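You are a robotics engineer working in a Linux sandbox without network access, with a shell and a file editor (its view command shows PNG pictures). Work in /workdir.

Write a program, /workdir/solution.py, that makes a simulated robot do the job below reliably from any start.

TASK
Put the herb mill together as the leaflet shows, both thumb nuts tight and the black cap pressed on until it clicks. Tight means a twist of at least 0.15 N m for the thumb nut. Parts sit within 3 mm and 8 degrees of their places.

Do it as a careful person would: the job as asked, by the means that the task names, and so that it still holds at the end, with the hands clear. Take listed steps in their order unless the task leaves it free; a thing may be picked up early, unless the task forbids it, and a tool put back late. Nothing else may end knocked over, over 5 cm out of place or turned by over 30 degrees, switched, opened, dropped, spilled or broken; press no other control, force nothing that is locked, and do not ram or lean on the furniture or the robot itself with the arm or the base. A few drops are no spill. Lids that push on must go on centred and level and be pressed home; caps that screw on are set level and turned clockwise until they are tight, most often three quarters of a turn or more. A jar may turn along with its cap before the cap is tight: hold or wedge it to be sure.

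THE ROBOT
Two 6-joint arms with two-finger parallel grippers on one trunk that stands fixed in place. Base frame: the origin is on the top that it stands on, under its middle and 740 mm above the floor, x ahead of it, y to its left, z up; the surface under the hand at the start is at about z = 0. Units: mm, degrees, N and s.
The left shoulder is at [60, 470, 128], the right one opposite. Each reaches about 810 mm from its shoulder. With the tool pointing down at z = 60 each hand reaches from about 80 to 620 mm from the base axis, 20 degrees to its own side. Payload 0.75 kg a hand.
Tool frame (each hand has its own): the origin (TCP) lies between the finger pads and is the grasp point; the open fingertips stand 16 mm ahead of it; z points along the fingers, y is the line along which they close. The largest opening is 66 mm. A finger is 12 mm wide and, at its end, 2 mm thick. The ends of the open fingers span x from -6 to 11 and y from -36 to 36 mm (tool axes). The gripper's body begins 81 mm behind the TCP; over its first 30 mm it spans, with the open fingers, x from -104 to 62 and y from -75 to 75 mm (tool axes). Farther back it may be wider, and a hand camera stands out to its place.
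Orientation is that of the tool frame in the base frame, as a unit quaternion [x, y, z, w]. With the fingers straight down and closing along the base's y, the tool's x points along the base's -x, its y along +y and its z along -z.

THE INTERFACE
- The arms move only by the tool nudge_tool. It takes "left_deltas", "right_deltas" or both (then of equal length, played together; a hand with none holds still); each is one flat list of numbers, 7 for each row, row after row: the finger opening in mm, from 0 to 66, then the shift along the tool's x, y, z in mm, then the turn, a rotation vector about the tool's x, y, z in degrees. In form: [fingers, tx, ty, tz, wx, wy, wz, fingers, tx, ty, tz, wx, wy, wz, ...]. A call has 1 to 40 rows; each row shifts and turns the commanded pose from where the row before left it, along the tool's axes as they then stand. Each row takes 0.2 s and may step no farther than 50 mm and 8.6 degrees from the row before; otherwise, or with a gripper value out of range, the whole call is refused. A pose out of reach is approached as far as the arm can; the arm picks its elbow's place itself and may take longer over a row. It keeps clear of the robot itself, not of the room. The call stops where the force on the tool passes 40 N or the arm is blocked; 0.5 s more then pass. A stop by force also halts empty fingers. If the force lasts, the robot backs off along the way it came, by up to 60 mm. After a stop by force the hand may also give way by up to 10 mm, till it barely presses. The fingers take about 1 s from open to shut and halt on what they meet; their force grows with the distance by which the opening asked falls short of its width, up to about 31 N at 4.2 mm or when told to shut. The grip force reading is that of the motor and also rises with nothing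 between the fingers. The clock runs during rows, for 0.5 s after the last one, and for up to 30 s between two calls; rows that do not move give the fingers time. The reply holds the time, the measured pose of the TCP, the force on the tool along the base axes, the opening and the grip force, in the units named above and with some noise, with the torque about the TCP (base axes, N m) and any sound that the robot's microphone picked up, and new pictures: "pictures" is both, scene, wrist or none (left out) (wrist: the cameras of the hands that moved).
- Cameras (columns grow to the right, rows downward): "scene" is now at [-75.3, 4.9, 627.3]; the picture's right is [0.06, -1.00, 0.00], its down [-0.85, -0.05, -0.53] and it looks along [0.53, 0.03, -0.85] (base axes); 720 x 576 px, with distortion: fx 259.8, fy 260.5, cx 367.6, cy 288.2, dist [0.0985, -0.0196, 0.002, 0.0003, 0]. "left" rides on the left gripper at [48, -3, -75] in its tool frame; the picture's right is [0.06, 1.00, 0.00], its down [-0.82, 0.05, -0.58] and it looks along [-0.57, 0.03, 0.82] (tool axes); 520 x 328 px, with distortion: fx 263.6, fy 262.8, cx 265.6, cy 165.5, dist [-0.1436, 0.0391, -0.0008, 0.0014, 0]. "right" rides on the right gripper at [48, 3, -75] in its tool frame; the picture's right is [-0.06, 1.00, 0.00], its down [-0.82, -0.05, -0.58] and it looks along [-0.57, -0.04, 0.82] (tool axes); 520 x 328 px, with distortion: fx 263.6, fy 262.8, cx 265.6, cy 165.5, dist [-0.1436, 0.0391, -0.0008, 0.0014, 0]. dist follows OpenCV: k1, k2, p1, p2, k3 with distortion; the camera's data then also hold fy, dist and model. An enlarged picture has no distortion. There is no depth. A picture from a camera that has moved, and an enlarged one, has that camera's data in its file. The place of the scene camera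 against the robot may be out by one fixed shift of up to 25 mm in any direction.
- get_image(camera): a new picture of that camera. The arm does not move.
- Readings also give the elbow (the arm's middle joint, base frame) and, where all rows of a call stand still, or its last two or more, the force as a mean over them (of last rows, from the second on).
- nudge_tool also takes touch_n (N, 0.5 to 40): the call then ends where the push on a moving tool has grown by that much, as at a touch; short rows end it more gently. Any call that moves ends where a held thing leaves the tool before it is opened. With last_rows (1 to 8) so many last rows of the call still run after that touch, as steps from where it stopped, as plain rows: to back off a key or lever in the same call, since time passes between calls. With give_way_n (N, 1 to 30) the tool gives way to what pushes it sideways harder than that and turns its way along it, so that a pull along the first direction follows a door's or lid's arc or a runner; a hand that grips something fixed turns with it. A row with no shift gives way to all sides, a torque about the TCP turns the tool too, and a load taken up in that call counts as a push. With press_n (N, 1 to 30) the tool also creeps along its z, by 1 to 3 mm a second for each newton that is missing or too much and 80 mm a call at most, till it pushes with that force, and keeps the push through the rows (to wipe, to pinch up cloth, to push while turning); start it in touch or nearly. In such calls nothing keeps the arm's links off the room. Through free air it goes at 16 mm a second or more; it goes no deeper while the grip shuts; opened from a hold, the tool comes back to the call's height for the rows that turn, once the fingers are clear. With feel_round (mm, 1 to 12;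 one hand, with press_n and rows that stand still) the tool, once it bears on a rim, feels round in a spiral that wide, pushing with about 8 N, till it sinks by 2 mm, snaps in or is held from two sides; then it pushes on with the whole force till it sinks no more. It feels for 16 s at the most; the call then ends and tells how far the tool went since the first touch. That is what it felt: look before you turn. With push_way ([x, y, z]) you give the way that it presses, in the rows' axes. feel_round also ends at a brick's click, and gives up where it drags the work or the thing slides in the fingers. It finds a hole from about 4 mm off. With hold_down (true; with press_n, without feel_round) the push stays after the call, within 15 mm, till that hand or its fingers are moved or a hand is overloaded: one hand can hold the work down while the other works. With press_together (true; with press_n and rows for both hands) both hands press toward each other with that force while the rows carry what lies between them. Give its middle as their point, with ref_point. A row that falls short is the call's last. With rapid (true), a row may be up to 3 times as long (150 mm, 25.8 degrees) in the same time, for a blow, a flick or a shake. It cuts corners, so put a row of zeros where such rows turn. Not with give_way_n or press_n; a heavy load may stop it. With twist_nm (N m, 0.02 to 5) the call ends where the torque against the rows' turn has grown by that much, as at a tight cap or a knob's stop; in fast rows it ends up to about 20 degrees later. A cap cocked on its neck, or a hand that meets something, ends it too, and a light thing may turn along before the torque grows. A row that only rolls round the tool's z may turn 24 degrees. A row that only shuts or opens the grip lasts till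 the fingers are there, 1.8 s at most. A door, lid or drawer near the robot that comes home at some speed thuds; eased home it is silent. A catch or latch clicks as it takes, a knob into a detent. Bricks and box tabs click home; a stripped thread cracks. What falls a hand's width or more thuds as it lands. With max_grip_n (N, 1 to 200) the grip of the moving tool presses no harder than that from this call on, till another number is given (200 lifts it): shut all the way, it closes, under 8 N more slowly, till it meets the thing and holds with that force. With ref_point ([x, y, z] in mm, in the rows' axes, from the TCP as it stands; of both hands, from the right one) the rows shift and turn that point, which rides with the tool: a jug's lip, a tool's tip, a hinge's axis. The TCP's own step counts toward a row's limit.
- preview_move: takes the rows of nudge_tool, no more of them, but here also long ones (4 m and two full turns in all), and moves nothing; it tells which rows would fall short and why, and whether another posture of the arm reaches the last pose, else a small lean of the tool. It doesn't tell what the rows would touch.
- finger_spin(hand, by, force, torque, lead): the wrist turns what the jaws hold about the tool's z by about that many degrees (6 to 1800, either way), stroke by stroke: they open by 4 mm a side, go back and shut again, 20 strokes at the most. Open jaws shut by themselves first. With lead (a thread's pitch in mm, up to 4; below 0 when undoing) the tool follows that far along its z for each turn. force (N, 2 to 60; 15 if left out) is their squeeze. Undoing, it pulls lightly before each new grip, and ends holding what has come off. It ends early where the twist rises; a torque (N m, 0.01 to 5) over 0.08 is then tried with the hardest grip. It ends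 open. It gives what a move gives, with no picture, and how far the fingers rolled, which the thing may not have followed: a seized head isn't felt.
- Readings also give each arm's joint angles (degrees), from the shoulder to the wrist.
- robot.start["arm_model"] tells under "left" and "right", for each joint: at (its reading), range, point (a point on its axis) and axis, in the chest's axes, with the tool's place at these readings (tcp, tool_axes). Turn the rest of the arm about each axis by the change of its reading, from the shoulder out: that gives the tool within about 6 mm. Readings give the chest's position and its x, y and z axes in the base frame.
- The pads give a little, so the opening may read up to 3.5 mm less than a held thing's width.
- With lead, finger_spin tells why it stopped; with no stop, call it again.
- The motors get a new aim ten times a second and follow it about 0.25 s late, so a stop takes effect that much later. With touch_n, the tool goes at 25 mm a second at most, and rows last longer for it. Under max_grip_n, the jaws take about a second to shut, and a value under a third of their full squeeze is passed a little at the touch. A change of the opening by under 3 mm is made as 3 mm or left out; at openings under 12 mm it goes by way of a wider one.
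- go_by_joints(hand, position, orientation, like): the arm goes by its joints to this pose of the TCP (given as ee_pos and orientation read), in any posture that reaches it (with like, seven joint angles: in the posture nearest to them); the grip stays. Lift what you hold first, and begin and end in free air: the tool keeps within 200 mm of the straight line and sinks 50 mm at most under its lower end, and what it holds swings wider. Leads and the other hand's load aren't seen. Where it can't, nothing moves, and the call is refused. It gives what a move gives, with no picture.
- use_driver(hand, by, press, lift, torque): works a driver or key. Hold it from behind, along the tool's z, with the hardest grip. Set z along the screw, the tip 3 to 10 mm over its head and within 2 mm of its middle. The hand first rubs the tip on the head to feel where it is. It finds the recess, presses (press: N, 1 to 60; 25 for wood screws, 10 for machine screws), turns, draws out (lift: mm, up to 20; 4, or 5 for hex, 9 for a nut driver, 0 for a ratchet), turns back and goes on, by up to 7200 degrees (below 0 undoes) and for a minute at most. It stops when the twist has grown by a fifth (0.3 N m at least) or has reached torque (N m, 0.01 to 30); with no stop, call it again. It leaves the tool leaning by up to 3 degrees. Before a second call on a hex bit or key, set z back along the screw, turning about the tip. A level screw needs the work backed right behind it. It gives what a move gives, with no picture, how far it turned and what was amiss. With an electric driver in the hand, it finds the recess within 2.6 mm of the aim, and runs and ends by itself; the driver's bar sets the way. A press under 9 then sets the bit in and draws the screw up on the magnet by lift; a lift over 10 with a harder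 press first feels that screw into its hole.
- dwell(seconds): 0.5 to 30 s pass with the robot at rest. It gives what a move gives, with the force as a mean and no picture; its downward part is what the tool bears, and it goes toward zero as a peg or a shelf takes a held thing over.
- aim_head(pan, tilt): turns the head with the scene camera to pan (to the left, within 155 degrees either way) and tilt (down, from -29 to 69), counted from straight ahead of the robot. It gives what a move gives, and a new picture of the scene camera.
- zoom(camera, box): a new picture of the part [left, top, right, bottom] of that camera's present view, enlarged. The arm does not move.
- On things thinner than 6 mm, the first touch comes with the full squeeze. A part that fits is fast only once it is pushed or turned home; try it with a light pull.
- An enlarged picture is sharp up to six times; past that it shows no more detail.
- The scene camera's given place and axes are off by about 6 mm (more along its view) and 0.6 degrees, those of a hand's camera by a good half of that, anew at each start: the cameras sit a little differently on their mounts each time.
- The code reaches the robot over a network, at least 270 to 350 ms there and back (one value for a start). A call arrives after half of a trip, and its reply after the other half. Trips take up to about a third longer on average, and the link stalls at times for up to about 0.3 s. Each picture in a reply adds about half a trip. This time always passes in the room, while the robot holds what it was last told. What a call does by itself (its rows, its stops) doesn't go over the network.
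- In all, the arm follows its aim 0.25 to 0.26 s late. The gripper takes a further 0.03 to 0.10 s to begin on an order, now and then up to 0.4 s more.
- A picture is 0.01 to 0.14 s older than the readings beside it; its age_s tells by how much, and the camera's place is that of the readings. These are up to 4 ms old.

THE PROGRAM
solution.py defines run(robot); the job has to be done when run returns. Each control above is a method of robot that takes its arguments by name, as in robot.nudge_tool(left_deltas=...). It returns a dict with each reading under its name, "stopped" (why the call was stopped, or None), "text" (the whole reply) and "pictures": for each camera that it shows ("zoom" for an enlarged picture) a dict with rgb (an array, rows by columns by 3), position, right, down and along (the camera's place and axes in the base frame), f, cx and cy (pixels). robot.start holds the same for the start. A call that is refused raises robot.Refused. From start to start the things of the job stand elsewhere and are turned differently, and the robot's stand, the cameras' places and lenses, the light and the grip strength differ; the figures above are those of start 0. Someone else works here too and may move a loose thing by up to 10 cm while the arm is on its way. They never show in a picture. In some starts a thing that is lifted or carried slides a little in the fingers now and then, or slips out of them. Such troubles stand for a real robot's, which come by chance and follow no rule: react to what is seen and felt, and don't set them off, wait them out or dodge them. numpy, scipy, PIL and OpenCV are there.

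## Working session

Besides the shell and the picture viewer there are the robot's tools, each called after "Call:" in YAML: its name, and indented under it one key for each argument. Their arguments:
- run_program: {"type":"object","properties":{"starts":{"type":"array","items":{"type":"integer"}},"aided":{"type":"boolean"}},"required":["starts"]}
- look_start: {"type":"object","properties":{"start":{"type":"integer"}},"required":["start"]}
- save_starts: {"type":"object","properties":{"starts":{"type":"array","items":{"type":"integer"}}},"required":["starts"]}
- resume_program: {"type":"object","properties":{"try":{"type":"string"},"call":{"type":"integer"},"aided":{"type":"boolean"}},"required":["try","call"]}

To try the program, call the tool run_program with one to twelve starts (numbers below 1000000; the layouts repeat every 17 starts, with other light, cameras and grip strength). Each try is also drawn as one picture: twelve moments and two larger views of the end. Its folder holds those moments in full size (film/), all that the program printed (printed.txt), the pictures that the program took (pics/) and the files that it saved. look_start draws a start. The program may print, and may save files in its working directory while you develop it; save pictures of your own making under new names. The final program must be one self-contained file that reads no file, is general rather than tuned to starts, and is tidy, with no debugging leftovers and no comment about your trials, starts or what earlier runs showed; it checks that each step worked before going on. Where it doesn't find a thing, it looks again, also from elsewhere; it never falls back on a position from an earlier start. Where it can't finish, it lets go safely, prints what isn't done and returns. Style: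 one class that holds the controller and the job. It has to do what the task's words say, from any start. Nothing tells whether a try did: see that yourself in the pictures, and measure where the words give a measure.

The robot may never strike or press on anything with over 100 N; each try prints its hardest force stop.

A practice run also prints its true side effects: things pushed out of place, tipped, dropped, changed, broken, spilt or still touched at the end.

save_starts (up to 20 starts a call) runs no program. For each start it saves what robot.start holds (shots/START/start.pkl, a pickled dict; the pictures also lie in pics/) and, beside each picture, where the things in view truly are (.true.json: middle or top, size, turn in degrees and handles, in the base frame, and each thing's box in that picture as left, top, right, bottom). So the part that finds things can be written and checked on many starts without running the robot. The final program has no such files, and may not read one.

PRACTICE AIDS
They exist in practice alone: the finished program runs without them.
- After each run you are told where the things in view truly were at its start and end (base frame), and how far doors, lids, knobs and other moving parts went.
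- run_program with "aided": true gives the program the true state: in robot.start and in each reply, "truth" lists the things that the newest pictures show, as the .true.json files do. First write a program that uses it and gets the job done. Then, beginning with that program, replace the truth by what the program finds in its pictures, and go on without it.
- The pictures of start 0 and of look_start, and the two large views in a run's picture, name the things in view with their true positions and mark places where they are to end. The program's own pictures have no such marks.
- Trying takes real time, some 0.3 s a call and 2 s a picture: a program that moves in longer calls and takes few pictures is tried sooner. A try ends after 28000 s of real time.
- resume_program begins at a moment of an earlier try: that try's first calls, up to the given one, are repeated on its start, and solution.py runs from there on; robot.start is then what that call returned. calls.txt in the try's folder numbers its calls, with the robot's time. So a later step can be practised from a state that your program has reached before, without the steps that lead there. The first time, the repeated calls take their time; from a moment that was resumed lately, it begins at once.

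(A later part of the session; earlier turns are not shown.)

```bash
cd /workdir/dev; cat src/30_vision.py src/40_arm.py
```

```text
# ----------------------------------------------------------------- vision

def new_view(rgb, pose, f, c, dist=None):
    """A picture with its lens; the tone is a log colour that edges are sought in."""
    return Record(rgb=rgb, tone=np.log(cv2.GaussianBlur(rgb.astype(np.float32), (0, 0), 0.9) + 25), pose=pose,
                  size=np.array(rgb.shape[1::-1]), f=np.array(f), c=np.array(c), dist=dist,
                  maps={}, screens=[], depth=None)


def make_view(picture):
    u, _, v = np.linalg.svd(np.array([picture["right"], picture["down"], picture["along"]], float).T)
    return new_view(picture["rgb"], frame(picture["position"], u @ v), [picture["f"], picture.get("fy", picture["f"])],
                    [picture["cx"], picture["cy"]], picture.get("dist"))


def mosaic(tiles, f):
    """Overlapping enlargements from one place as a single view with the focal length f."""
    low = np.min([-tile.c / tile.f for tile in tiles], 0) * f
    size = (np.max([(tile.size - tile.c) / tile.f for tile in tiles], 0) * f - low).astype(int).tolist()
    rgb, weight = np.zeros((size[1], size[0], 3), np.float32), np.zeros(size[::-1], np.float32)
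    for tile in tiles:
        scale = f / tile.f
        warp = np.c_[np.diag(scale), -low - scale * tile.c]
        smooth = cv2.GaussianBlur(tile.rgb.astype(np.float32), (0, 0), 0.35 / scale[0])
        piece = cv2.warpAffine(smooth, warp, size, borderMode=cv2.BORDER_REPLICATE)
        inner = np.minimum.outer(*[np.minimum(np.arange(n), np.arange(n)[::-1]) for n in tile.size[::-1]])
        share = cv2.warpAffine(inner.astype(np.float32) ** 2, warp, size) + 1e-4
        both = (share > 1) & (weight > 1)
        if both.any():
            piece *= np.median(rgb[both] + 1, 0) / np.median(piece[both] + 1, 0)
        weight += share
        rgb += (piece - rgb) * (share / weight)[..., None]
    view = new_view(np.clip(rgb, 0, 255).astype(np.uint8), tiles[0].pose, [f, f], -low)
    view.screens = tiles[0].screens
    return view


def project(view, points):
    """Pixels of points that are given in the camera's frame."""
    flat = points[..., :2] / np.maximum(points[..., 2:], 1)
    if view.dist is not None:
        k1, k2, p1, p2 = view.dist[:4]
        x, y = flat[..., 0], flat[..., 1]
        r = np.minimum(x * x + y * y, 2.5)
        scale = 1 + k1 * r + k2 * r * r
        flat = np.stack([x * scale + 2 * p1 * x * y + p2 * (r + 2 * x * x),
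                         y * scale + p1 * (r + 2 * y * y) + 2 * p2 * x * y], -1)
    return flat * view.f + view.c


def edges_toward(camera, shape, pose):
    """The indices of the edge points that are on the solid's silhouette or on a crease facing the camera."""
    rays = carry(inverse(pose), camera[:3, 3]) - shape.points
    left, right = np.sum(rays * shape.left, 1) > 0, np.sum(rays * shape.right, 1) > 0
    return np.flatnonzero((left != right) | (shape.crease & left))


def unhidden(camera, shape, pose, seen, others=()):
    for other, place in [*others, (shape, pose)]:
        back = inverse(place)
        seen = seen[~hidden(other, carry(back, camera[:3, 3]), carry(back @ pose, shape.points[seen]))]
    return seen


def outline(view, camera, shape, pose, others=()):
    """The indices of the edge points that the picture shows past the other solids."""
    seen = edges_toward(camera, shape, pose)
    points = carry(inverse(camera) @ pose, shape.points[seen])
    pixels = project(view, points)
    inside = (points[:, 2] > 15) & np.all((pixels > 3) & (pixels < view.size - 4), 1)
    return unhidden(camera, shape, pose, seen[inside], others)


def edge_pixels(view, relative, shape, seen):
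    """Pixels of edge points, the edges' normals there and the length that each stands for."""
    pixels = project(view, carry(relative, shape.points[seen]))
    along = project(view, carry(relative, shape.points[seen] + 0.5 * shape.along[seen])) - pixels
    return pixels, unit(along)[:, ::-1] * [-1, 1], 2 * norm(along) * shape.length[seen]


def edge_strength(gradient, grain=0.012):
    return np.clip((gradient - grain) / (4.2 * grain), 0, 1)


def edge_maps(view, slack):
    """For eight directions, how strong an edge lies within the slack of each pixel."""
    if slack not in view.maps:
        gx, gy = (cv2.Sobel(view.tone, cv2.CV_32F, *way) / 8 for way in ((1, 0), (0, 1)))
        xx, xy, yy = (gx * gx).sum(2), (gx * gy).sum(2), (gy * gy).sum(2)
        angle = 0.5 * np.arctan2(2 * xy, xx - yy)
        gradient = np.sqrt(xx + yy)
        grain = max(0.012, float(np.percentile(gradient[::3, ::3], 60)))
        strength = edge_strength(gradient, grain) * np.hypot(xx - yy, 2 * xy) / (xx + yy + 1e-9)
        disc = cv2.getStructuringElement(cv2.MORPH_ELLIPSE, (2 * slack + 1,) * 2)
        maps = [cv2.GaussianBlur(cv2.dilate(strength * np.cos(angle - np.float32(k * np.pi / 8)) ** 8, disc),
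                                 (0, 0), 0.5 + slack / 2) for k in range(8)]
        view.maps[slack] = np.array([maps[k] - 0.35 * maps[(k + 4) % 8] for k in range(8)], np.float16)
    return view.maps[slack]


def sweep(view, camera, shape, pose, shifts, slack, others=(), count=90):
    """How well the edges of a solid fit the picture at each of its shifts."""
    relative = inverse(camera) @ pose
    seen = edges_toward(camera, shape, pose)
    total = np.cumsum(edge_pixels(view, relative, shape, seen)[2])
    seen = seen[np.searchsorted(total, (np.arange(2 * count) * 0.618034 % 1) * total[-1])]
    seen = unhidden(camera, shape, pose, seen, others)[:count]
    if len(seen) < 14:
        return np.zeros(len(shifts))
    normals = edge_pixels(view, relative, shape, seen)[1]
    ways = np.round(np.arctan2(normals[:, 1], normals[:, 0]) * 8 / np.pi).astype(int) % 8
    points = carry(relative, shape.points[seen]).astype(np.float32)
    moves = (shifts @ camera[:3, :3]).astype(np.float32)
    maps, scores, alive = edge_maps(view, slack), np.zeros(len(shifts)), np.arange(len(shifts))
    for stage in (slice(0, 13), slice(13, count)):
        moved = points[stage] + moves[alive, None]
        pixels = np.round(project(view, moved)).astype(int)
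        u, v = (np.clip(pixels[..., k], 0, view.size[k] - 1) for k in (0, 1))
        shown = (u == pixels[..., 0]) & (v == pixels[..., 1])
        if view.depth is not None:
            shown &= moved[..., 2] < view.depth[v, u]
        scores[alive] += np.where(shown, maps[ways[stage], v, u], 0.1).sum(1) / len(seen)
        alive = np.argsort(-scores)[:max(40, len(shifts) // 12)]
    return scores


def grid(reach, step, axes=np.eye(3)[:2]):
    """A square of shifts in the plane of two axes."""
    steps = np.arange(-reach, reach + step / 2, step)
    return (steps[:, None, None] * axes[0] + steps[:, None] * axes[1]).reshape(-1, 3)


def match(view, relative, shape, seen, reach):
    """For each edge point the nearby edge in the picture; and the share that lies right on one."""
    pixels, normals, lengths = edge_pixels(view, relative, shape, seen)
    steps = np.arange(-np.ceil(2 * reach) - 2, np.ceil(2 * reach) + 3)
    profile = 0
    for aside in (-1.5, 0, 1.5):
        at = (pixels + aside * normals[:, ::-1] * [1, -1])[:, None] + steps[:, None] * normals[:, None]
        profile = profile + cv2.remap(view.tone, at.astype(np.float32), None, cv2.INTER_LINEAR,
                                      borderMode=cv2.BORDER_REPLICATE) / 3
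    gradient = norm(profile[:, 2:] - profile[:, :-2]) / 2
    before, here, after = gradient[:, :-2], gradient[:, 1:-1], gradient[:, 2:]
    offsets = steps[2:-2] + np.clip((before - after) / np.minimum(2 * (before - 2 * here + after), -1e-9), -0.5, 0.5)
    strength = edge_strength(here) * (here > before) * (here >= after)
    likely = strength * np.exp(-0.5 * (offsets / reach) ** 2)
    best = (np.arange(len(seen)), likely.argmax(1))
    weights = np.minimum(lengths, 6) / 6
    support = np.max(strength * (np.abs(offsets) < 1.5), 1)
    return Record(pixels=pixels + normals * offsets[best][:, None], normals=normals, weights=likely[best] * weights,
                  quality=np.sum(weights * support) / max(weights.sum(), 1e-9))


def fit(scene, spread, reaches=(8, 6, 4, 3, 2, 1.5, 1.5)):
    """Fit parameters, expected within the spread of zero, to the edges in the pictures.

    scene(parameters) lists (view, camera, shape, pose, solids in the way).
    """
    spread = np.array(spread, float)
    x, hessian = np.zeros(len(spread)), np.diag(spread ** -2)

    def misses(values):
        return np.concatenate([
            np.sum((project(view, carry(inverse(camera) @ pose, shape.points[points])) - m.pixels) * m.normals, 1)
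            for (view, camera, shape, pose, _), points, m in zip(scene(values), seen, found) if m])

    for stage, reach in enumerate(reaches):
        items = scene(x)
        if stage % 3 == 0:
            seen = [outline(*item) for item in items]
        found = [match(view, inverse(camera) @ pose, shape, points, reach) if len(points) > 3 else None
                 for (view, camera, shape, pose, _), points in zip(items, seen)]
        if not any(found):
            break
        miss, trust = misses(x), np.concatenate([m.weights for m in found if m])
        slopes = np.stack([(misses(x + 0.01 * way) - miss) / 0.01 for way in np.eye(len(x))], 1)
        step = np.zeros(len(x))
        for _ in range(4):
            weights = trust / (1 + ((miss + slopes @ step) / (0.4 * reach)) ** 2) / 4
            hessian = slopes.T @ (slopes * weights[:, None]) + np.diag(spread ** -2)
            step = -np.linalg.solve(hessian, slopes.T @ (weights * miss) + x / spread ** 2)
        x = x + step
    return Record(x=x, quality=[m.quality if m else 0.0 for m in found], covariance=np.linalg.inv(hessian))


def resect(view, camera, shape, reach, others=(), spread=(20, 4)):
    """Find a camera's pose from a solid at the origin, which may appear off by reach (mm)."""
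    middle = shape.points.mean(0)
    way = unit(middle - camera[:3, 3])
    pixel = norm(middle - camera[:3, 3]) / view.f[0]
    best = (-1, camera)
    if reach > 8 * pixel:
        shifts = grid(reach, 3 * pixel, unit(np.cross(way, camera[:3, :2].T)))
        for roll, nearer in product((-5, 0, 5) if reach > 20 else (0,), (-15, 0, 15) if reach > 20 else (0,)):
            trial = shifted(camera, np.r_[way * nearer, way * roll])
            scores = sweep(view, trial, shape, HOME, shifts, 3, others, 150)
            best = max(best, (scores.max(), frame(-shifts[scores.argmax()]) @ trial), key=lambda b: b[0])
    result = fit(lambda x: [(view, shifted(best[1], x), shape, HOME, others)], np.repeat(spread, 3),
                 (10, 8, 6, 5, 4, 3, 2, 1.5, 1.5))
    return Record(pose=shifted(best[1], result.x), quality=result.quality[0], covariance=result.covariance)



def cover(view, points, spacing):
    """Note in the view's depth map that the points, this far apart on a surface, hide what is behind them."""
    points = carry(inverse(view.pose), points)
    points = points[np.argsort(-points[:, 2])[:np.sum(points[:, 2] > 15)]]
    depth = np.full(view.size[::-1], np.inf, np.float32)
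    for pixel, z in zip(np.clip(project(view, points), -1e4, 1e4).round().astype(int).tolist(), points[:, 2].tolist()):
        cv2.circle(depth, pixel, int(0.7 * spacing * view.f[0] / z) + 2, z - 6, -1)
    view.depth = depth if view.depth is None else np.minimum(view.depth, depth)


def refine(view, kind, pose, others, spread=(6, 6, 0.6, 0.3, 0.3, 6), reaches=(7, 5, 4, 3, 2, 1.5), pivot=None):
    """Fit the pose of a thing, and tell how well and with what share of its edges it shows.

    The spread is that of shifts along and turns about the axes of the pivot.
    """
    shape = SHAPES[kind]
    if pivot is None:
        pivot, spread = frame(pose[:3, 3]), np.r_[spread[:5], spread[5] if period(kind, pose) else 0.01]
    relative = inverse(pivot) @ pose
    result = fit(lambda x: [(view, view.pose, shape, pivot @ shifted(HOME, x) @ relative, others)], spread, reaches)
    pose = pivot @ shifted(HOME, result.x) @ relative
    whole = unhidden(view.pose, shape, pose, edges_toward(view.pose, shape, pose))
    share = shape.length[outline(view, view.pose, shape, pose, others)].sum() / shape.length[whole].sum()
    return Record(kind=kind, pose=pose, quality=result.quality[0], share=share, covariance=result.covariance)


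def candidates(view, kind, low, high, poses, count):
    """The places between two corners on the table at which the part fits the view best."""
    cell = norm(view.pose[:3, 3] - np.r_[(low + high) / 2, 0]) / 4.5
    counts = np.ceil((high - low) / cell).astype(int)
    half = (high - low) / counts / 2
    step = 2.6 * 4.5 * cell / view.f[0]
    shifts = grid(half.max(), step)
    shifts = shifts[np.all(np.abs(shifts[:, :2]) < half + step / 2, 1)]
    found = []
    for index, stance in product(np.ndindex(*counts), poses):
        pose = frame(np.r_[low + (2 * np.array(index) + 1) * half, 0]) @ stance
        scores = sweep(view, view.pose, SHAPES[kind], pose, shifts, 2)
        for _ in range(3):
            best = shifts[scores.argmax()]
            found.append((scores.max(), frame(best) @ pose))
            scores[norm(shifts - best) < 15] = -1
    kept = []
    for _, pose in sorted(found, key=lambda entry: -entry[0]):
        if len(kept) < count and sum(norm(pose[:3, 3] - other[:3, 3]) < 15 for other in kept) < min(len(poses), 2):
            kept.append(pose)
    return kept


def polish(view, kind, pose, reach, turns=0.0, others=(), plane=None):
    """The pose, slid and turned in a plane (the table's, if none is given), that fits the view best."""
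    if plane is None:
        plane, turns = frame(carry(pose, CLOUDS[kind].mean(0))), turns * bool(period(kind, pose))
    distance = norm(view.pose[:3, 3] - plane[:3, 3])
    if view.f[0] > 2.2 * distance:
        view = mosaic([view], 1.7 * distance)
    step = 1.5 * distance / view.f[0]
    angle = max(np.degrees(1.5 * step / norm(carry(inverse(plane) @ pose, CLOUDS[kind])[:, :2]).max()), 2)
    shifts, best = grid(reach, step, plane[:3, :2].T), (-1, pose)
    for k in range(-round(turns / angle), round(turns / angle) + 1):
        trial = plane @ upright([0, 0, 0], k * angle) @ inverse(plane) @ pose
        scores = sweep(view, view.pose, SHAPES[kind], trial, shifts, 1, others, 150)
        best = max(best, (scores.max(), frame(shifts[scores.argmax()]) @ trial), key=lambda entry: entry[0])
    return Record(score=best[0], pose=best[1])

# --------------------------------------------------------------- the arms

SIDES = {"left": 1, "right": -1}
SHOULDER = np.array([60.0, 470.0, 128.0])
UPPER_ARM, FOREARM, HAND = np.array([59.55, 300.0]), 300.0, 199.7
LINKS = np.array([(0, 0, 0), (59.55, 0, 300), (200, 0, 0), (100, 0, 0), (104.7, 0, 0), (95, 0, 0)])
FLANGE = np.array([[0.0, 0, 1], [0, 1, 0], [-1, 0, 0]])
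JOINT_LOW = np.array([-62, -90, 22, -100, 15, -168])
JOINT_HIGH = np.array([76, 64, 170, 100, 116, 168])
STIFFNESS = np.array([43, 265, 227, 78, 37, 10.4])      # N m per radian


def chain(side, q):
    """The tool's pose in the base frame, with each joint's place and axis."""
    sign = SIDES[side]
    axes, place, points, ways = np.eye(3), SHOULDER * [1, sign, 1], [], []
    for way, angle, link in zip(([0, 0, -sign], [0, 1, 0], [0, 1, 0], [-sign, 0, 0], [0, 1, 0], [-sign, 0, 0]),
                                q - [0, 0, 90, 0, 0, 0], LINKS):
        points.append(place)
        ways.append(axes @ way)
        axes = axes @ turn(np.multiply(way, angle))
        place = place + axes @ link
    return Record(pose=frame(place, axes @ FLANGE), points=np.array(points), axes=np.array(ways))


def joints_for(side, pose):
    """The joint angles that give a pose in the base frame, or that come nearest to it."""
    sign = SIDES[side]
    wrist = pose[:3, 3] - HAND * pose[:3, 2] - SHOULDER * [1, sign, 1]
    out, span, upper = norm(wrist[:2]), norm(wrist), norm(UPPER_ARM)
    rise = np.arctan2(wrist[2], out) + np.arccos(np.clip(
        (upper ** 2 + span ** 2 - FOREARM ** 2) / (2 * upper * span), -1, 1))
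    shoulder = heading(UPPER_ARM) - np.degrees(rise)
    pitch = -heading([out - upper * np.cos(rise), wrist[2] - upper * np.sin(rise)])
    rest = (turn(UP * heading(wrist)) @ turn([0, pitch, 0])).T @ pose[:3, :3] @ FLANGE.T
    return np.array([-sign * heading(wrist), shoulder, pitch - shoulder + 90,
                     -sign * heading([-rest[2, 0], rest[1, 0]]), np.degrees(np.arccos(np.clip(rest[0, 0], -1, 1))),
                     -sign * heading([rest[0, 2], rest[0, 1]])])


def within_limits(q):
    return bool(np.all((q > JOINT_LOW) & (q < JOINT_HIGH)))


def strain(q):
    """How awkward a posture is: it grows as joints near their limits."""
    room = np.minimum(q - JOINT_LOW, JOINT_HIGH - q)
    return float(np.sum([3, 1, 5, 1, 3, 2] * np.exp(-room / [3, 8, 14, 25, 9, 9])))


def jacobian(side, q, point=(0, 0, 0)):
    """How a point of the tool shifts (mm) and turns (degrees) for a degree of each joint."""
    arm = chain(side, q)
    return np.r_[np.radians(np.cross(arm.axes, carry(arm.pose, point) - arm.points)).T, arm.axes.T]


def gravity(side, q):
    """The torque (N m) that the arm's weight puts on each joint."""
    arm = chain(side, q)
    p = arm.points
    centres = [0.25 * p[1] + 0.75 * p[2], (p[2] + p[3]) / 2, (p[3] + p[4]) / 2, (p[4] + p[5]) / 2,
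               carry(arm.pose, [-8, 0, -95])]
    torque = np.zeros(6)
    for link, (mass, centre) in enumerate(zip((0.8, 0.32, 0.41, 0.12, 0.75), centres), 2):
        torque[:link] += mass * 9.81e-3 * np.sum(arm.axes * np.cross(UP, centre - p), 1)[:link]
    return torque


def trunk_cloud():
    """Points on the camera mast and on the feet of the arms."""
    mast = lathe([(48, 0), (48, 60), (40, 60), (40, 620)], sides=16)
    feet = [lathe([(112, 0), (112, 15), (75, 15), (75, 150), (0, 170)], SHOULDER[:2] * [1, sign], 24)
            for sign in (1, -1)]
    return surface(solid([mast, *feet], 1000), 12)


TRUNK = trunk_cloud()


# ---------------------------------------------------------------- the job
```

```bash
cd /workdir/dev; cat src/50_controller.py src/60_finding.py
```

```text
PARKED = np.array([20.0, -20.0, 70.0, 0.0, 100.0, 0.0])
ATTEMPTS = 6           # at each part
SIDE_LIMIT = 590.0      # no part of an arm goes farther than this to the side of the base


class Trouble(Exception):
    """A step did not go as it should."""


class MillAssembler:
    """Controls both arms and their cameras, and assembles the mill with them."""

    def __init__(self, robot):
        self.robot = robot
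        self.state = robot.start
        self.base = HOME            # the robot's base
        self.head_error = HOME      # takes the head camera's read pose to its true one
        self.things = {}            # name: Record(kind, pose) of all that stands on the table or the mill
        self.fitted = []            # the names of the parts that are in their places
        self.vacant = []            # the places at which a part was expected, but did not show from close by
        self.last_held = np.zeros(3)    # where a part was last known to be in a hand
        self.snapped = False        # whether the microphone has picked up a click
        self.arms = [self.new_arm(side) for side in SIDES]

    # ---------------------------------------------------------- readings

    def new_arm(self, side):
        read = self.read_pose(side)
        return Record(
            side=side, q=joints_for(side, read), aim=read, adrift=True, opening=66.0, held=None,
            mount=inverse(read) @ make_view(self.state["pictures"][side]).pose,
            errors=np.zeros(15), sightings=[], finger_fit=None, local=HOME,
            friction=np.array([[0, -0.2, -0.2, -0.7, -1.0, 0], np.zeros(6), [0.25, 0.45, 0.45, 0.15, 0.15, 0.25]]).T,
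            doubt=np.tile(np.diag([0.1, 0.3, 0.12]) ** 2, (6, 1, 1)))

    def read_pose(self, side):
        return frame(self.state[side + "_ee_pos"], Rotation.from_quat(self.state[side + "_orientation"]).as_matrix())

    def call(self, control, **arguments):
        reply = getattr(self.robot, control)(**arguments)
        self.snapped |= bool(re.search(r"heard:.*(snap|click)", reply["text"]))
        if "left_ee_pos" in reply:
            self.state = reply
            for arm in self.arms:
                arm.q = joints_for(arm.side, self.read_pose(arm.side))
                if arm.held:
                    self.last_held = self.load(arm)[:3, 3]
        return reply

    def width(self, arm):
        return self.state[arm.side + "_gripper_width"]

    def tool(self, arm, q=None, errors=None):
        """Where the tool truly is at the given or the present joint readings."""
        errors = arm.errors if errors is None else errors
        reading = chain(arm.side, (arm.q if q is None else q) + errors[3:9]).pose
        return arm.local @ frame(errors[:3]) @ self.base @ reading

    def joints(self, arm, pose):
        """The joint readings at which the tool truly has the pose."""
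        return joints_for(arm.side, inverse(arm.local @ frame(arm.errors[:3]) @ self.base) @ pose) - arm.errors[3:9]

    def camera_mount(self, arm, errors=None):
        return shifted(arm.mount, (arm.errors if errors is None else errors)[9:])

    def other(self, arm):
        return self.arms[arm is self.arms[0]]

    # ------------------------------------------------------------ moving

    def lag_terms(self, arm, q, ways):
        """What each joint's lag behind its aim depends on: its load, a constant, and its way of turning."""
        load = gravity(arm.side, q)
        return np.c_[load, np.ones(6), ways * [1, 0.3 + 0.14 * abs(load[1]), 1, 1, 1, 1]]

    def lag(self, arm, q, ways):
        return np.sum(self.lag_terms(arm, q, ways) * arm.friction, 1)

    def learn_lag(self, arm, before, ways, runs):
        """Update each joint's sag and friction from where it came to rest."""
        terms = self.lag_terms(arm, arm.q, ways)
        surprise = joints_for(arm.side, arm.aim) - arm.q - self.lag(arm, arm.q, ways)
        for j in np.flatnonzero(ways):
            moved = runs[j] > 0.6 or (arm.q[j] - before[j]) * ways[j] > 0.08
            if moved or surprise[j] * ways[j] > 0:
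                doubt = arm.doubt[j] + np.diag([0, 0.05 + min(runs[j], 20) * 0.01, 0.02]) ** 2
                gain = doubt @ terms[j] / (terms[j] @ doubt @ terms[j] + 0.1 ** 2)
                arm.friction[j] += gain * (surprise[j] + (0 if moved else 0.05 * ways[j]))
                arm.doubt[j] = doubt - np.outer(gain, terms[j] @ doubt)

    def play(self, arm, aims, still=1, **options):
        """Send the arm through the aims (joint angles). Returns why it stopped, if it did."""
        rows = []
        for aim in aims:
            pose = chain(arm.side, aim).pose
            step, arm.aim = inverse(arm.aim) @ pose, pose
            shift, swing = step[:3, 3], rotvec(step)
            count = int(max(norm(shift) / 45, norm(swing) / 8.2)) + 1
            rows += [[arm.opening, *(shift @ turn(swing * k / count) / count), *(swing / count)] for k in range(count)]
        rows += [[arm.opening, 0, 0, 0, 0, 0, 0]] * still
        for first in range(0, len(rows), 40):
            stopped = self.nudge(arm, np.ravel(rows[first:first + 40]), **options)
            if stopped:
                return stopped
        return None

    def nudge(self, arm, rows, **options):
        """Play rows of the robot's own kind. Returns why it stopped, if it did."""
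        reply = self.call("nudge_tool", **{arm.side + "_deltas": rows.tolist()}, **options)
        stopped = reply["stopped"] or ("out of reach" if "out of reach" in reply["text"] else None)
        if stopped:
            arm.aim, arm.adrift = self.read_pose(arm.side), True
            arm.doubt[:, 1, 1] += 1.0
            if "left the tool" in stopped and arm.held:
                name, arm.held = arm.held.name, None
                raise Trouble(f"the {name} slipped out of the fingers")
        return stopped

    def follow(self, arm, path, push=None, free=True, still=1):
        """Follow a path of joint readings, aiming ahead of each joint by its sag and friction.

        push is a force to be exerted at the end; free means that nothing is touched.
        """
        before, last, ways, runs, aims = arm.q, arm.q, np.zeros(6), np.zeros(6), []
        for q in path:
            moving = np.abs(q - last) > 0.04
            new_ways = np.where(moving, np.sign(q - last), ways)
            runs = runs * (new_ways == ways) + np.abs(q - last) * moving
            ways, last = new_ways, np.where(moving, q, last)
            aims.append(q + self.lag(arm, q, ways))
        if len(path) > 1:
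            first = path[min(2, len(path) - 1)] - before
            aims.insert(0, before + self.lag(arm, before, 0.7 * np.sign(first) * (np.abs(first) > 0.1)))
        if push is not None:
            aims[-1] = aims[-1] + self.give(arm, push)
        stopped = self.play(arm, aims, still)
        if stopped:
            raise Trouble(f"the {arm.side} arm was stopped: {stopped}")
        if free and push is None:
            self.learn_lag(arm, before, ways, runs)

    def give(self, arm, force):
        """How far each joint's aim must lie ahead for the fingertips to exert the force."""
        torque = jacobian(arm.side, arm.q, UP * 12)[:3].T @ np.degrees(force) / 1000
        return np.degrees(torque / STIFFNESS)

    def line(self, arm, start, end, step=8.0):
        """The joint readings along a straight line between two poses of the tool."""
        change = difference(end, start)
        count = int(max(norm(change[:3]) / step, norm(change[3:]) / 5)) + 1
        return [self.joints(arm, shifted(start, change * k / count)) for k in range(1, count + 1)]

    def slide(self, arm, pose, step=8.0, **options):
        self.follow(arm, self.line(arm, self.tool(arm), pose, step), **options)

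    def settle(self, arm, pose, point=(0, 0, 0), within=0.3, height=1.5):
        """Bring a point of the tool to where the pose has it; the last bit is done with three joints."""
        for _ in range(7):
            miss = carry(pose, point) - carry(self.tool(arm), point)
            swing = norm(difference(pose, self.tool(arm))[3:])
            if norm(miss[:2]) < within and abs(miss[2]) < height and swing < 1.5:
                break
            if norm(miss[:2]) > 2.5 or abs(miss[2]) > 5 or swing > 1.5:
                self.follow(arm, [self.joints(arm, pose)])
            else:
                self.follow(arm, [arm.q + self.fine_step(arm, miss, point, abs(miss[2]) > 0.6 * height)])

    def fine_step(self, arm, shift, point, with_shoulder=True):
        """A small shift of a point of the tool, made by the wrist and, for the height, the shoulder."""
        used = [1, 3, 4] if with_shoulder else [3, 4]
        slopes = (self.base[:3, :3] @ jacobian(arm.side, arm.q + arm.errors[3:9], point)[:3])[:len(used), used]
        step = np.zeros(6)
        step[used] = np.linalg.solve(slopes.T @ slopes + 0.05 * np.eye(len(used)), slopes.T @ shift[:len(used)])
        return step

    def set_fingers(self, arm, opening, **options):
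        arm.opening = float(opening)
        self.play(arm, [], still=2, **options)

    def take_up_aim(self, arm):
        """Give the arm an absolute aim, so that the steps that follow start from a known one."""
        aim = arm.q + self.lag(arm, arm.q, np.zeros(6))
        pose = chain(arm.side, aim).pose
        try:
            self.call("go_by_joints", hand=arm.side, position=pose[:3, 3].tolist(),
                      orientation=Rotation.from_matrix(pose[:3, :3]).as_quat().tolist(),
                      like=np.insert(aim, 2, 0).tolist())
            arm.aim, arm.adrift = pose, False
        except self.robot.Refused:
            arm.adrift = True

    # ---------------------------------------------------- keeping clear

    def surroundings(self, without=()):
        """Points on all that the hands must keep clear of."""
        clouds = [carry(thing.pose, CLOUDS[thing.kind]) for name, thing in self.things.items() if name not in without]
        cloud = np.concatenate(clouds + [carry(self.base, TRUNK)]).astype(np.float32)
        return Record(cloud=cloud, tree=cKDTree(cloud))

    def clearance(self, arm, q, room, opening=None):
        """The least distance from the arm at these readings to its surroundings and the table.

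        With an opening given, the hand counts as empty and open so wide; else it counts as it is.
        """
        if not within_limits(q):
            return -99.0
        pose, links = self.tool(arm, q), chain(arm.side, q + arm.errors[3:9])
        hull = hand_hull(round(max(self.width(arm), arm.opening) if opening is None else opening))
        corners = carry(pose, hull.corners)
        forearm = links.points[2] + np.linspace(0, 1, 6)[:, None] * (links.points[4] - links.points[2])
        gaps = [hull_gap(hull, pose, room.cloud), norm(forearm[:, :2]).min() - 85, corners[:, 2].min(),
                SIDE_LIMIT - np.abs(carry(inverse(self.base), corners)[:, 1]).max(),
                SIDE_LIMIT - 65 - np.abs(forearm[:, 1]).max()]
        if arm.held and opening is None:
            gaps.append(self.load_gap(arm.held.kind, pose @ arm.held.pose, room))
        return min(gaps)

    @staticmethod
    def load_gap(kind, pose, room, table=True):
        points = carry(pose, CLOUDS[kind][::max(1, len(CLOUDS[kind]) // 250)])
        return min(room.tree.query(points, distance_upper_bound=30)[0].min(), points[:, 2].min() if table else 30, 30)

    def swing(self, arm, start, end, step):
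        """Evenly spaced readings between two postures, about the step (mm) apart at the tool."""
        reach = norm(jacobian(arm.side, (start + end) / 2)[:3] @ (end - start))
        count = int(max(reach / step, norm((end - start)[[0, 3, 4, 5]]) / (0.25 * step))) + 1
        return [start + (end - start) * k / count for k in range(1, count + 1)]

    def route(self, arm, goal, margin):
        """The shortest clear way to a posture, over raised or drawn-in postures at its two ends."""
        room = self.surroundings()
        ends = [Record(q=q, at=self.tool(arm, q)[:3, 3], gap=self.clearance(arm, q, room)) for q in (arm.q, goal)]
        checked = {}

        def clear(a, b, wanted):
            key = (a.tobytes(), b.tobytes(), wanted)
            if key not in checked:
                checked[key] = all(self.clearance(arm, q, room) > min(
                    wanted, *[end.gap - 1.5 + 0.12 * norm(self.tool(arm, q)[:3, 3] - end.at) for end in ends])
                    for q in self.swing(arm, a, b, 14)[::-1])
            return checked[key]

        def stops(q):
            lifted = [self.joints(arm, raised(self.tool(arm, q), h)) for h in (30, 60, 100, 140, 190)]
            drawn = [p + share * (np.r_[p[0], PARKED[1:5], p[5]] - p)
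                     for p in (q, lifted[1]) for share in (0.25, 0.5, 1)]
            return [q] + [p for p in lifted + drawn + [PARKED] if within_limits(p)]

        ways = sorted(([arm.q, a, b, goal] for a, b in product(stops(arm.q), stops(goal))),
                      key=lambda way: norm(np.diff(way, axis=0) * [1, 1, 1, 0.4, 0.4, 0.3]).sum())
        for wanted, (start, a, b, end) in product((margin, margin / 2, 2), ways):
            if clear(start, a, wanted) and clear(b, end, wanted) and clear(a, b, wanted):
                return [(p, q) for p, q in ((start, a), (a, b), (b, end)) if p is not q]
        raise Trouble(f"no clear way for the {arm.side} arm")

    def travel(self, arm, goal, margin=18.0):
        """Go to a pose of the tool, or a posture, round whatever is in the way."""
        arm.local = HOME
        goal = self.joints(arm, goal) if goal.ndim == 2 else goal
        if np.abs(goal - arm.q).max() < 0.5:
            return
        if arm.adrift and self.clearance(arm, arm.q, self.surroundings()) > 15:
            self.take_up_aim(arm)
        path = []
        for start, end in self.route(arm, goal, margin):
            path += self.swing(arm, start, end, 20 if arm.held else 28)
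            path.append(path[-1])
        self.follow(arm, path, still=0)

    def park(self, arm):
        if np.abs(arm.q - PARKED).max() > 4:
            self.travel(arm, PARKED.copy())

    # ----------------------------------------------------------- looking

    def look(self, arm, points=None, margin=8.0):
        """A picture from a hand's camera (the head's if arm is None), enlarged round the points."""
        if points is None:
            return self.shoot(arm)
        lens = self.lenses[arm.side if arm else "scene"]
        points = carry(inverse(self.tool(arm) @ self.camera_mount(arm) if arm else self.head_error @ lens.pose), points)
        pixels = np.clip(project(lens, points), 0, lens.size)
        pad = margin * lens.f[0] / max(points[:, 2].mean(), 40)
        return self.shoot(arm, pixels.min(0) - pad, pixels.max(0) + pad)

    def shoot(self, arm, low=None, high=None):
        camera = arm.side if arm else "scene"
        if low is None:
            picture = self.call("get_image", camera=camera)["pictures"][camera]
        else:
            whole = self.lenses[camera].size
            size = whole * np.clip(np.max((high - low) / whole), 1 / 6, 1)
            corner = np.clip((low + high - size) / 2, 0, whole - size)
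            picture = self.call("zoom", camera=camera, box=np.r_[corner, corner + size].tolist())["pictures"]["zoom"]
        view = make_view(picture)
        if arm:
            view.pose = self.tool(arm) @ self.camera_mount(arm)
            view.screens = [(finger_solid(self.width(arm)), self.tool(arm))]
        else:
            view.pose = self.head_error @ view.pose
        return view

    def panorama(self, arm, points, columns, rows):
        """Overlapping enlargements that together show the points."""
        lens = self.lenses[arm.side if arm else "scene"]
        camera = self.tool(arm) @ self.camera_mount(arm) if arm else self.head_error @ lens.pose
        pixels = np.clip(project(lens, carry(inverse(camera), points)), 0, lens.size)
        low, step = pixels.min(0), np.ptp(pixels, axis=0) / [columns, rows]
        return [self.shoot(arm, low + step * (np.array(index) - 0.04), low + step * (np.array(index) + 1.04))
                for index in np.ndindex(columns, rows)]

    def in_the_way(self, view, place, without=()):
        """The solids that may hide something at the place from this view."""
        eye, found = view.pose[:3, 3], list(view.screens)
        for name, thing in self.things.items():
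            cloud = CLOUDS[thing.kind]
            middle = carry(thing.pose, cloud.mean(0))
            share = np.clip((middle - eye) @ (place - eye) / norm(place - eye) ** 2, 0, 1)
            if name not in without and norm(eye + share * (place - eye) - middle) < norm(np.ptp(cloud, axis=0)) / 2 + 60:
                found.append((SHAPES[thing.kind], thing.pose))
        return found

    def vantages(self, arm, point, distance, leans=(0, 20, 40), margin=15.0):
        """Clear postures from which the hand's camera sees the point at this distance, above the fingers."""
        room = self.surroundings()
        ahead = arm.mount[:3, 3] * [1, 0, 1] + distance * np.array([-0.33, 0, 0.94])
        outward = heading(point - carry(self.base, SHOULDER * [1, SIDES[arm.side], 1]))
        for aside, lean in product((0, 30, -30, 60, -60, 100, -100, 140, -140), leans):
            axes = pointing(outward + aside, lean)
            q = self.joints(arm, frame(point - axes @ ahead, axes))
            if self.clearance(arm, q, room) > margin:
                yield q

    # ------------------------------------------------------- calibration

    def find_mill(self):
        """Find the mill with the head's camera, and make it the origin."""
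        self.call("aim_head", pan=0, tilt=60)
        for arm in self.arms:
            self.take_up_aim(arm)
            self.follow(arm, self.swing(arm, arm.q, PARKED, 28))
        view = self.look(None)
        self.lenses = {name: make_view(picture) for name, picture in self.robot.start["pictures"].items()}
        self.lenses["scene"] = view
        shifts, trials = grid(60, 3), []
        for x, y, yaw in product((200, 320, 440), (-120, 0, 120), (-12, 0, 12)):
            scores = sweep(view, view.pose, SHAPES["mill"], upright([x, y, 0], yaw), shifts, 1, count=150)
            trials.append((scores.max(), upright([x, y, 0] + shifts[scores.argmax()], yaw)))
        for _, pose in sorted(trials, key=lambda trial: -trial[0])[:4]:
            close = self.look(None, carry(pose, CLOUDS["mill"]), 25)
            found = resect(close, inverse(pose) @ close.pose, SHAPES["mill"], 25)
            if found.quality > 0.45:
                self.head_error = found.pose @ inverse(close.pose)
                mill = inverse(self.head_error)
                self.base = inverse(upright(mill[:3, 3] * [1, 1, 0], heading(mill[:3, 0])))
                self.things["mill"] = Record(kind="mill", pose=HOME)
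                return
        raise Trouble("the mill was not found")

    def calibrate(self, arm):
        """Learn the errors of the arm's readings from views of its fingers and of the mill."""
        postures = list(self.vantages(arm, UP * 65, 235, (0, 15, 30, 45), 25))
        postures = [q for q in postures if self.tool(arm, q)[2, 3] > 165 and abs(q[5]) < 100]
        done = [min(postures, key=lambda q: norm(q[3:] - [0, 70, 0]))]
        self.travel(arm, done[0], 25)
        self.measure_mount(arm)
        while len(arm.sightings) < 6 and len(done) < 11:
            first = len(arm.sightings) < 2
            self.sight_mill(arm, self.look(arm, CLOUDS["mill"], 45 if first else 15), 55 if first else 15)
            if len(arm.sightings) < 6:
                done.append(max(postures, key=lambda q: min(norm(q - p) for p in done)))
                self.travel(arm, done[-1], 25)
        if len(arm.sightings) < 4:
            raise Trouble(f"the {arm.side} hand's camera does not see the mill well enough")

    def measure_mount(self, arm):
        """Find how the camera sits on the hand from the fingers at two openings."""
        shots = []
        for opening in (20, 66):
            self.set_fingers(arm, opening)
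            shape = finger_solid(self.width(arm))
            shots.append((self.look(arm, carry(self.tool(arm), finger_solid(66).points), 10), shape))
        trials = [np.r_[shift + [0, 0, depth], 0, 0, 0] for shift in grid(6, 1.5) for depth in (-8, -4, 0, 4, 8)]
        shifts = -np.array(trials)[:, :3]
        scores = sum(sweep(view, arm.mount, shape, HOME, shifts, 4) for view, shape in shots)
        start = trials[scores.argmax()]
        result = fit(lambda x: [(view, shifted(arm.mount, start + x), shape, HOME, ()) for view, shape in shots],
                     [4, 4, 4, 0.4, 0.4, 1], (10, 8, 6, 5, 4, 3, 2, 1.5))
        arm.errors[9:] = start + result.x
        arm.finger_fit = (start + result.x, result.covariance + np.diag([0.4, 0.2, 0.4, 0.1, 0.1, 0.1]) ** 2)
        return result

    def sight_mill(self, arm, view, reach):
        """Locate the camera from the mill in the view, and refit the arm's errors to all such sightings."""
        others = view.screens + [(SHAPES[t.kind], t.pose) for name, t in self.things.items()
                                 if name != "mill" and norm(t.pose[:2, 3]) < 70]
        found = resect(view, view.pose, SHAPES["mill"], reach, others)
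        if found.quality > 0.45:
            noise = found.covariance + np.diag([0.4, 0.4, 0.4, 0.1, 0.1, 0.1]) ** 2
            arm.sightings.append((arm.q, found.pose, np.linalg.cholesky(np.linalg.inv(noise)).T))
            self.refit(arm)
        return found

    def refit(self, arm):
        arm.local = HOME
        mount, noise = arm.finger_fit
        trust = np.linalg.cholesky(np.linalg.inv(noise)).T

        def misses(errors):
            seen = [weight @ difference(pose, self.tool(arm, q, errors) @ self.camera_mount(arm, errors))
                    for q, pose, weight in arm.sightings]
            seen = [miss / (1 + (norm(miss) / 8) ** 2) ** 0.25 for miss in seen]
            return np.concatenate([*seen, errors[:9] / [15, 15, 2, 1.5, 1, 1, 2, 2, 2], trust @ (errors[9:] - mount)])

        arm.errors = least_squares(misses, arm.errors, max_nfev=20).x

    # ------------------------------------------------------ finding parts

    def survey(self, fallen=False):
        """Find the leaflet and the loose parts, if need be the fallen ones too, with the head's camera."""
        for arm in self.arms:
            self.park(arm)
        if "leaflet" not in self.things:
            self.find_leaflet()
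        corners = [(x, y * side, z) for x, y in ((-50, 340), (170, 520), (640, 520)) for side in (1, -1) for z in (0, 70)]
        tiles = self.panorama(None, carry(self.base, corners), 3, 2)
        fine = mosaic(tiles, 1000)
        for name in self.loose():
            if not self.recognise(fine, name, 4):
                del self.things[name]
        self.search(mosaic(tiles, 450), fine, self.base[:2, 3] + [-40, -520], self.base[:2, 3] + [620, 520], fallen)

    def find_leaflet(self):
        close = self.look(None, block(100, 380, -330, 380, 0, 270).reshape(-1, 3), 0)
        stances = [upright([0, 0, 0], yaw) for yaw in range(-24, 25, 4)]
        found = max((refine(close, "leaflet", pose, [], (15, 15, 1, 0.2, 0.2, 5), (14, 10, 7, 5, 3, 2)) for pose in
                     candidates(mosaic([close], 200), "leaflet", np.array([170, -180]), np.array([400, 220]), stances, 6)),
                    key=lambda trial: trial.quality)
        if found.quality < 0.6:
            raise Trouble("the leaflet's stand was not found, so the hands cannot keep clear of it")
        self.things["leaflet"] = found

    def loose(self):
        return [name for name in self.things if name in KIND and name not in self.fitted]

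    def missing(self):
        held = [arm.held.name for arm in self.arms if arm.held]
        return [name for name in KIND if name not in self.things and name not in held]

    def recognise(self, view, name, reach):
        """Whether a thing shows at about its known place; the place is updated."""
        thing = self.things[name]
        others = self.in_the_way(view, thing.pose[:3, 3], [name])
        found = refine(view, thing.kind, polish(view, thing.kind, thing.pose, reach, 3, others).pose, others,
                       reaches=(3, 2, 2, 1.5))
        if found.share > 0.4 and found.quality > LIKENESS[thing.kind] - 0.05:
            thing.pose = found.pose
        return found.share < 0.4 or found.quality > LIKENESS[thing.kind] - 0.05

    def search(self, coarse, fine, low, high, fallen):
        """Look for all that is missing on the table between two corners, in two scales of one picture."""
        cover(coarse, carry(self.base, TRUNK[TRUNK[:, 2] < 170]), 12)
        for shape, pose in fine.screens:
            cover(coarse, carry(pose, surface(shape, 2)), 2)
        for thing in self.things.values():
            cover(coarse, carry(thing.pose, CLOUDS[thing.kind]), SPACING[thing.kind])
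        for name in self.missing():
            kind, found = KIND[name], []
            for stance in stances(kind) if fallen and name in ORDER else [HOME]:
                rough = []
                poses = [upright([0, 0, 0], yaw) @ stance for yaw in range(0, period(kind, stance) or 1, 12)]
                for pose in candidates(coarse, kind, low, high, poses, 16):
                    pose = self.grounded(pose, fine.pose[:3, 3])
                    rough.append(polish(fine, kind, pose, 6, 8, self.in_the_way(fine, pose[:3, 3])))
                found += [refine(fine, kind, trial.pose, self.in_the_way(fine, trial.pose[:3, 3]), reaches=(3, 2, 2, 1.5))
                          for trial in sorted(rough, key=lambda trial: -trial.score)[:5]]
            room = self.surroundings()
            found = [trial for trial in found if self.believable(trial)
                     and np.mean(room.tree.query(carry(trial.pose, CLOUDS[kind]))[0] < 3) < 0.12]
            if found:
                self.things[name] = max(found, key=lambda trial: trial.quality + 0.2 * trial.share)
                cover(coarse, carry(self.things[name].pose, CLOUDS[kind]), SPACING[kind])

    def believable(self, trial):
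        doubts = sum(norm(trial.pose[:3, 3] - place) < 8 for place in self.vacant)
        return trial.share > 0.45 and trial.quality > LIKENESS[trial.kind] + 0.08 * doubts

    @staticmethod
    def grounded(pose, eye):
        """The pose, moved toward the eye up onto the mill's foot if it stands there."""
        higher = frame((eye - pose[:3, 3]) * FLOOR / eye[2]) @ pose
        return higher if -78 < higher[0, 3] < 56 and abs(higher[1, 3]) < 56 else pose

    def search_mill(self, name):
        """Look for a part in its place on the mill, and over it."""
        kind, view = KIND[name], self.orient(None)
        others, rough = [(self.assembly(), HOME)], []
        shifts = np.concatenate([grid(3, 1.5) + UP * rise for rise in np.arange(0, SEATS[kind][1][0] + 3, 1.5)])
        places = np.unique([seat.pose[:3, 3] for seat in self.seats(name)], axis=0)
        for place, yaw in product(places, range(0, PERIOD.get(kind, 1), 8)):
            scores = sweep(view, view.pose, SHAPES[kind], upright(place, yaw), shifts, 2, others, 150)
            rough += [(scores[k], upright(place + shifts[k], yaw)) for k in np.argsort(-scores)[:3]]
        found = max((refine(view, kind, pose, others, (1.5, 1.5, 2, 5, 5, 5)) for _, pose in
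                     sorted(rough, key=lambda trial: -trial[0])[:6]), key=lambda trial: trial.quality)
        if self.believable(found):
            self.things[name] = found

    def search_by_hand(self, arm, point, reach, fallen):
        """Look for all that is missing round a point of the table, with a hand's camera."""
        def blind(q):
            eye = (self.tool(arm, q) @ arm.mount)[:3, 3]
            spots = point + grid(reach, reach / 4) + UP * 8
            return np.mean(hidden(SHAPES["mill"], eye, spots) | hidden(SHAPES["leaflet"], *(
                carry(inverse(self.things["leaflet"].pose), p) for p in (eye, spots)))) + 0.03 * strain(q)

        postures = [q for q in self.vantages(arm, point, 300, (-30, -15, 0, 15, 30), 25) if self.tool(arm, q)[2, 3] > 150]
        if postures:
            self.set_fingers(arm, 66)
            self.travel(arm, min(postures, key=blind))
            view = self.look(arm, point + grid(reach, reach), 15)
            self.search(mosaic([view], 190), view, point[:2] - reach, point[:2] + reach, fallen)

    def find_all(self, fallen=False):
        """Look for the missing parts with the hands' cameras: round the mill first, then all over the table."""
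        spots = [self.base[:2, 3] + (x, y) for x in (380, 220, 530, 60) for y in (100, -100, 280, -280, 440, -440)]
        spots.sort(key=lambda spot: norm(spot - self.last_held[:2]))
        for spot in [(100, 50), (100, -50), (0, 110), (0, -110), *spots]:
            if not set(self.missing()) & set(ORDER):
                return
            arm = self.arms[int(spot[1] < 0)]
            self.park(self.other(arm))
            self.search_by_hand(arm, np.r_[spot, 0], 100, fallen)
```

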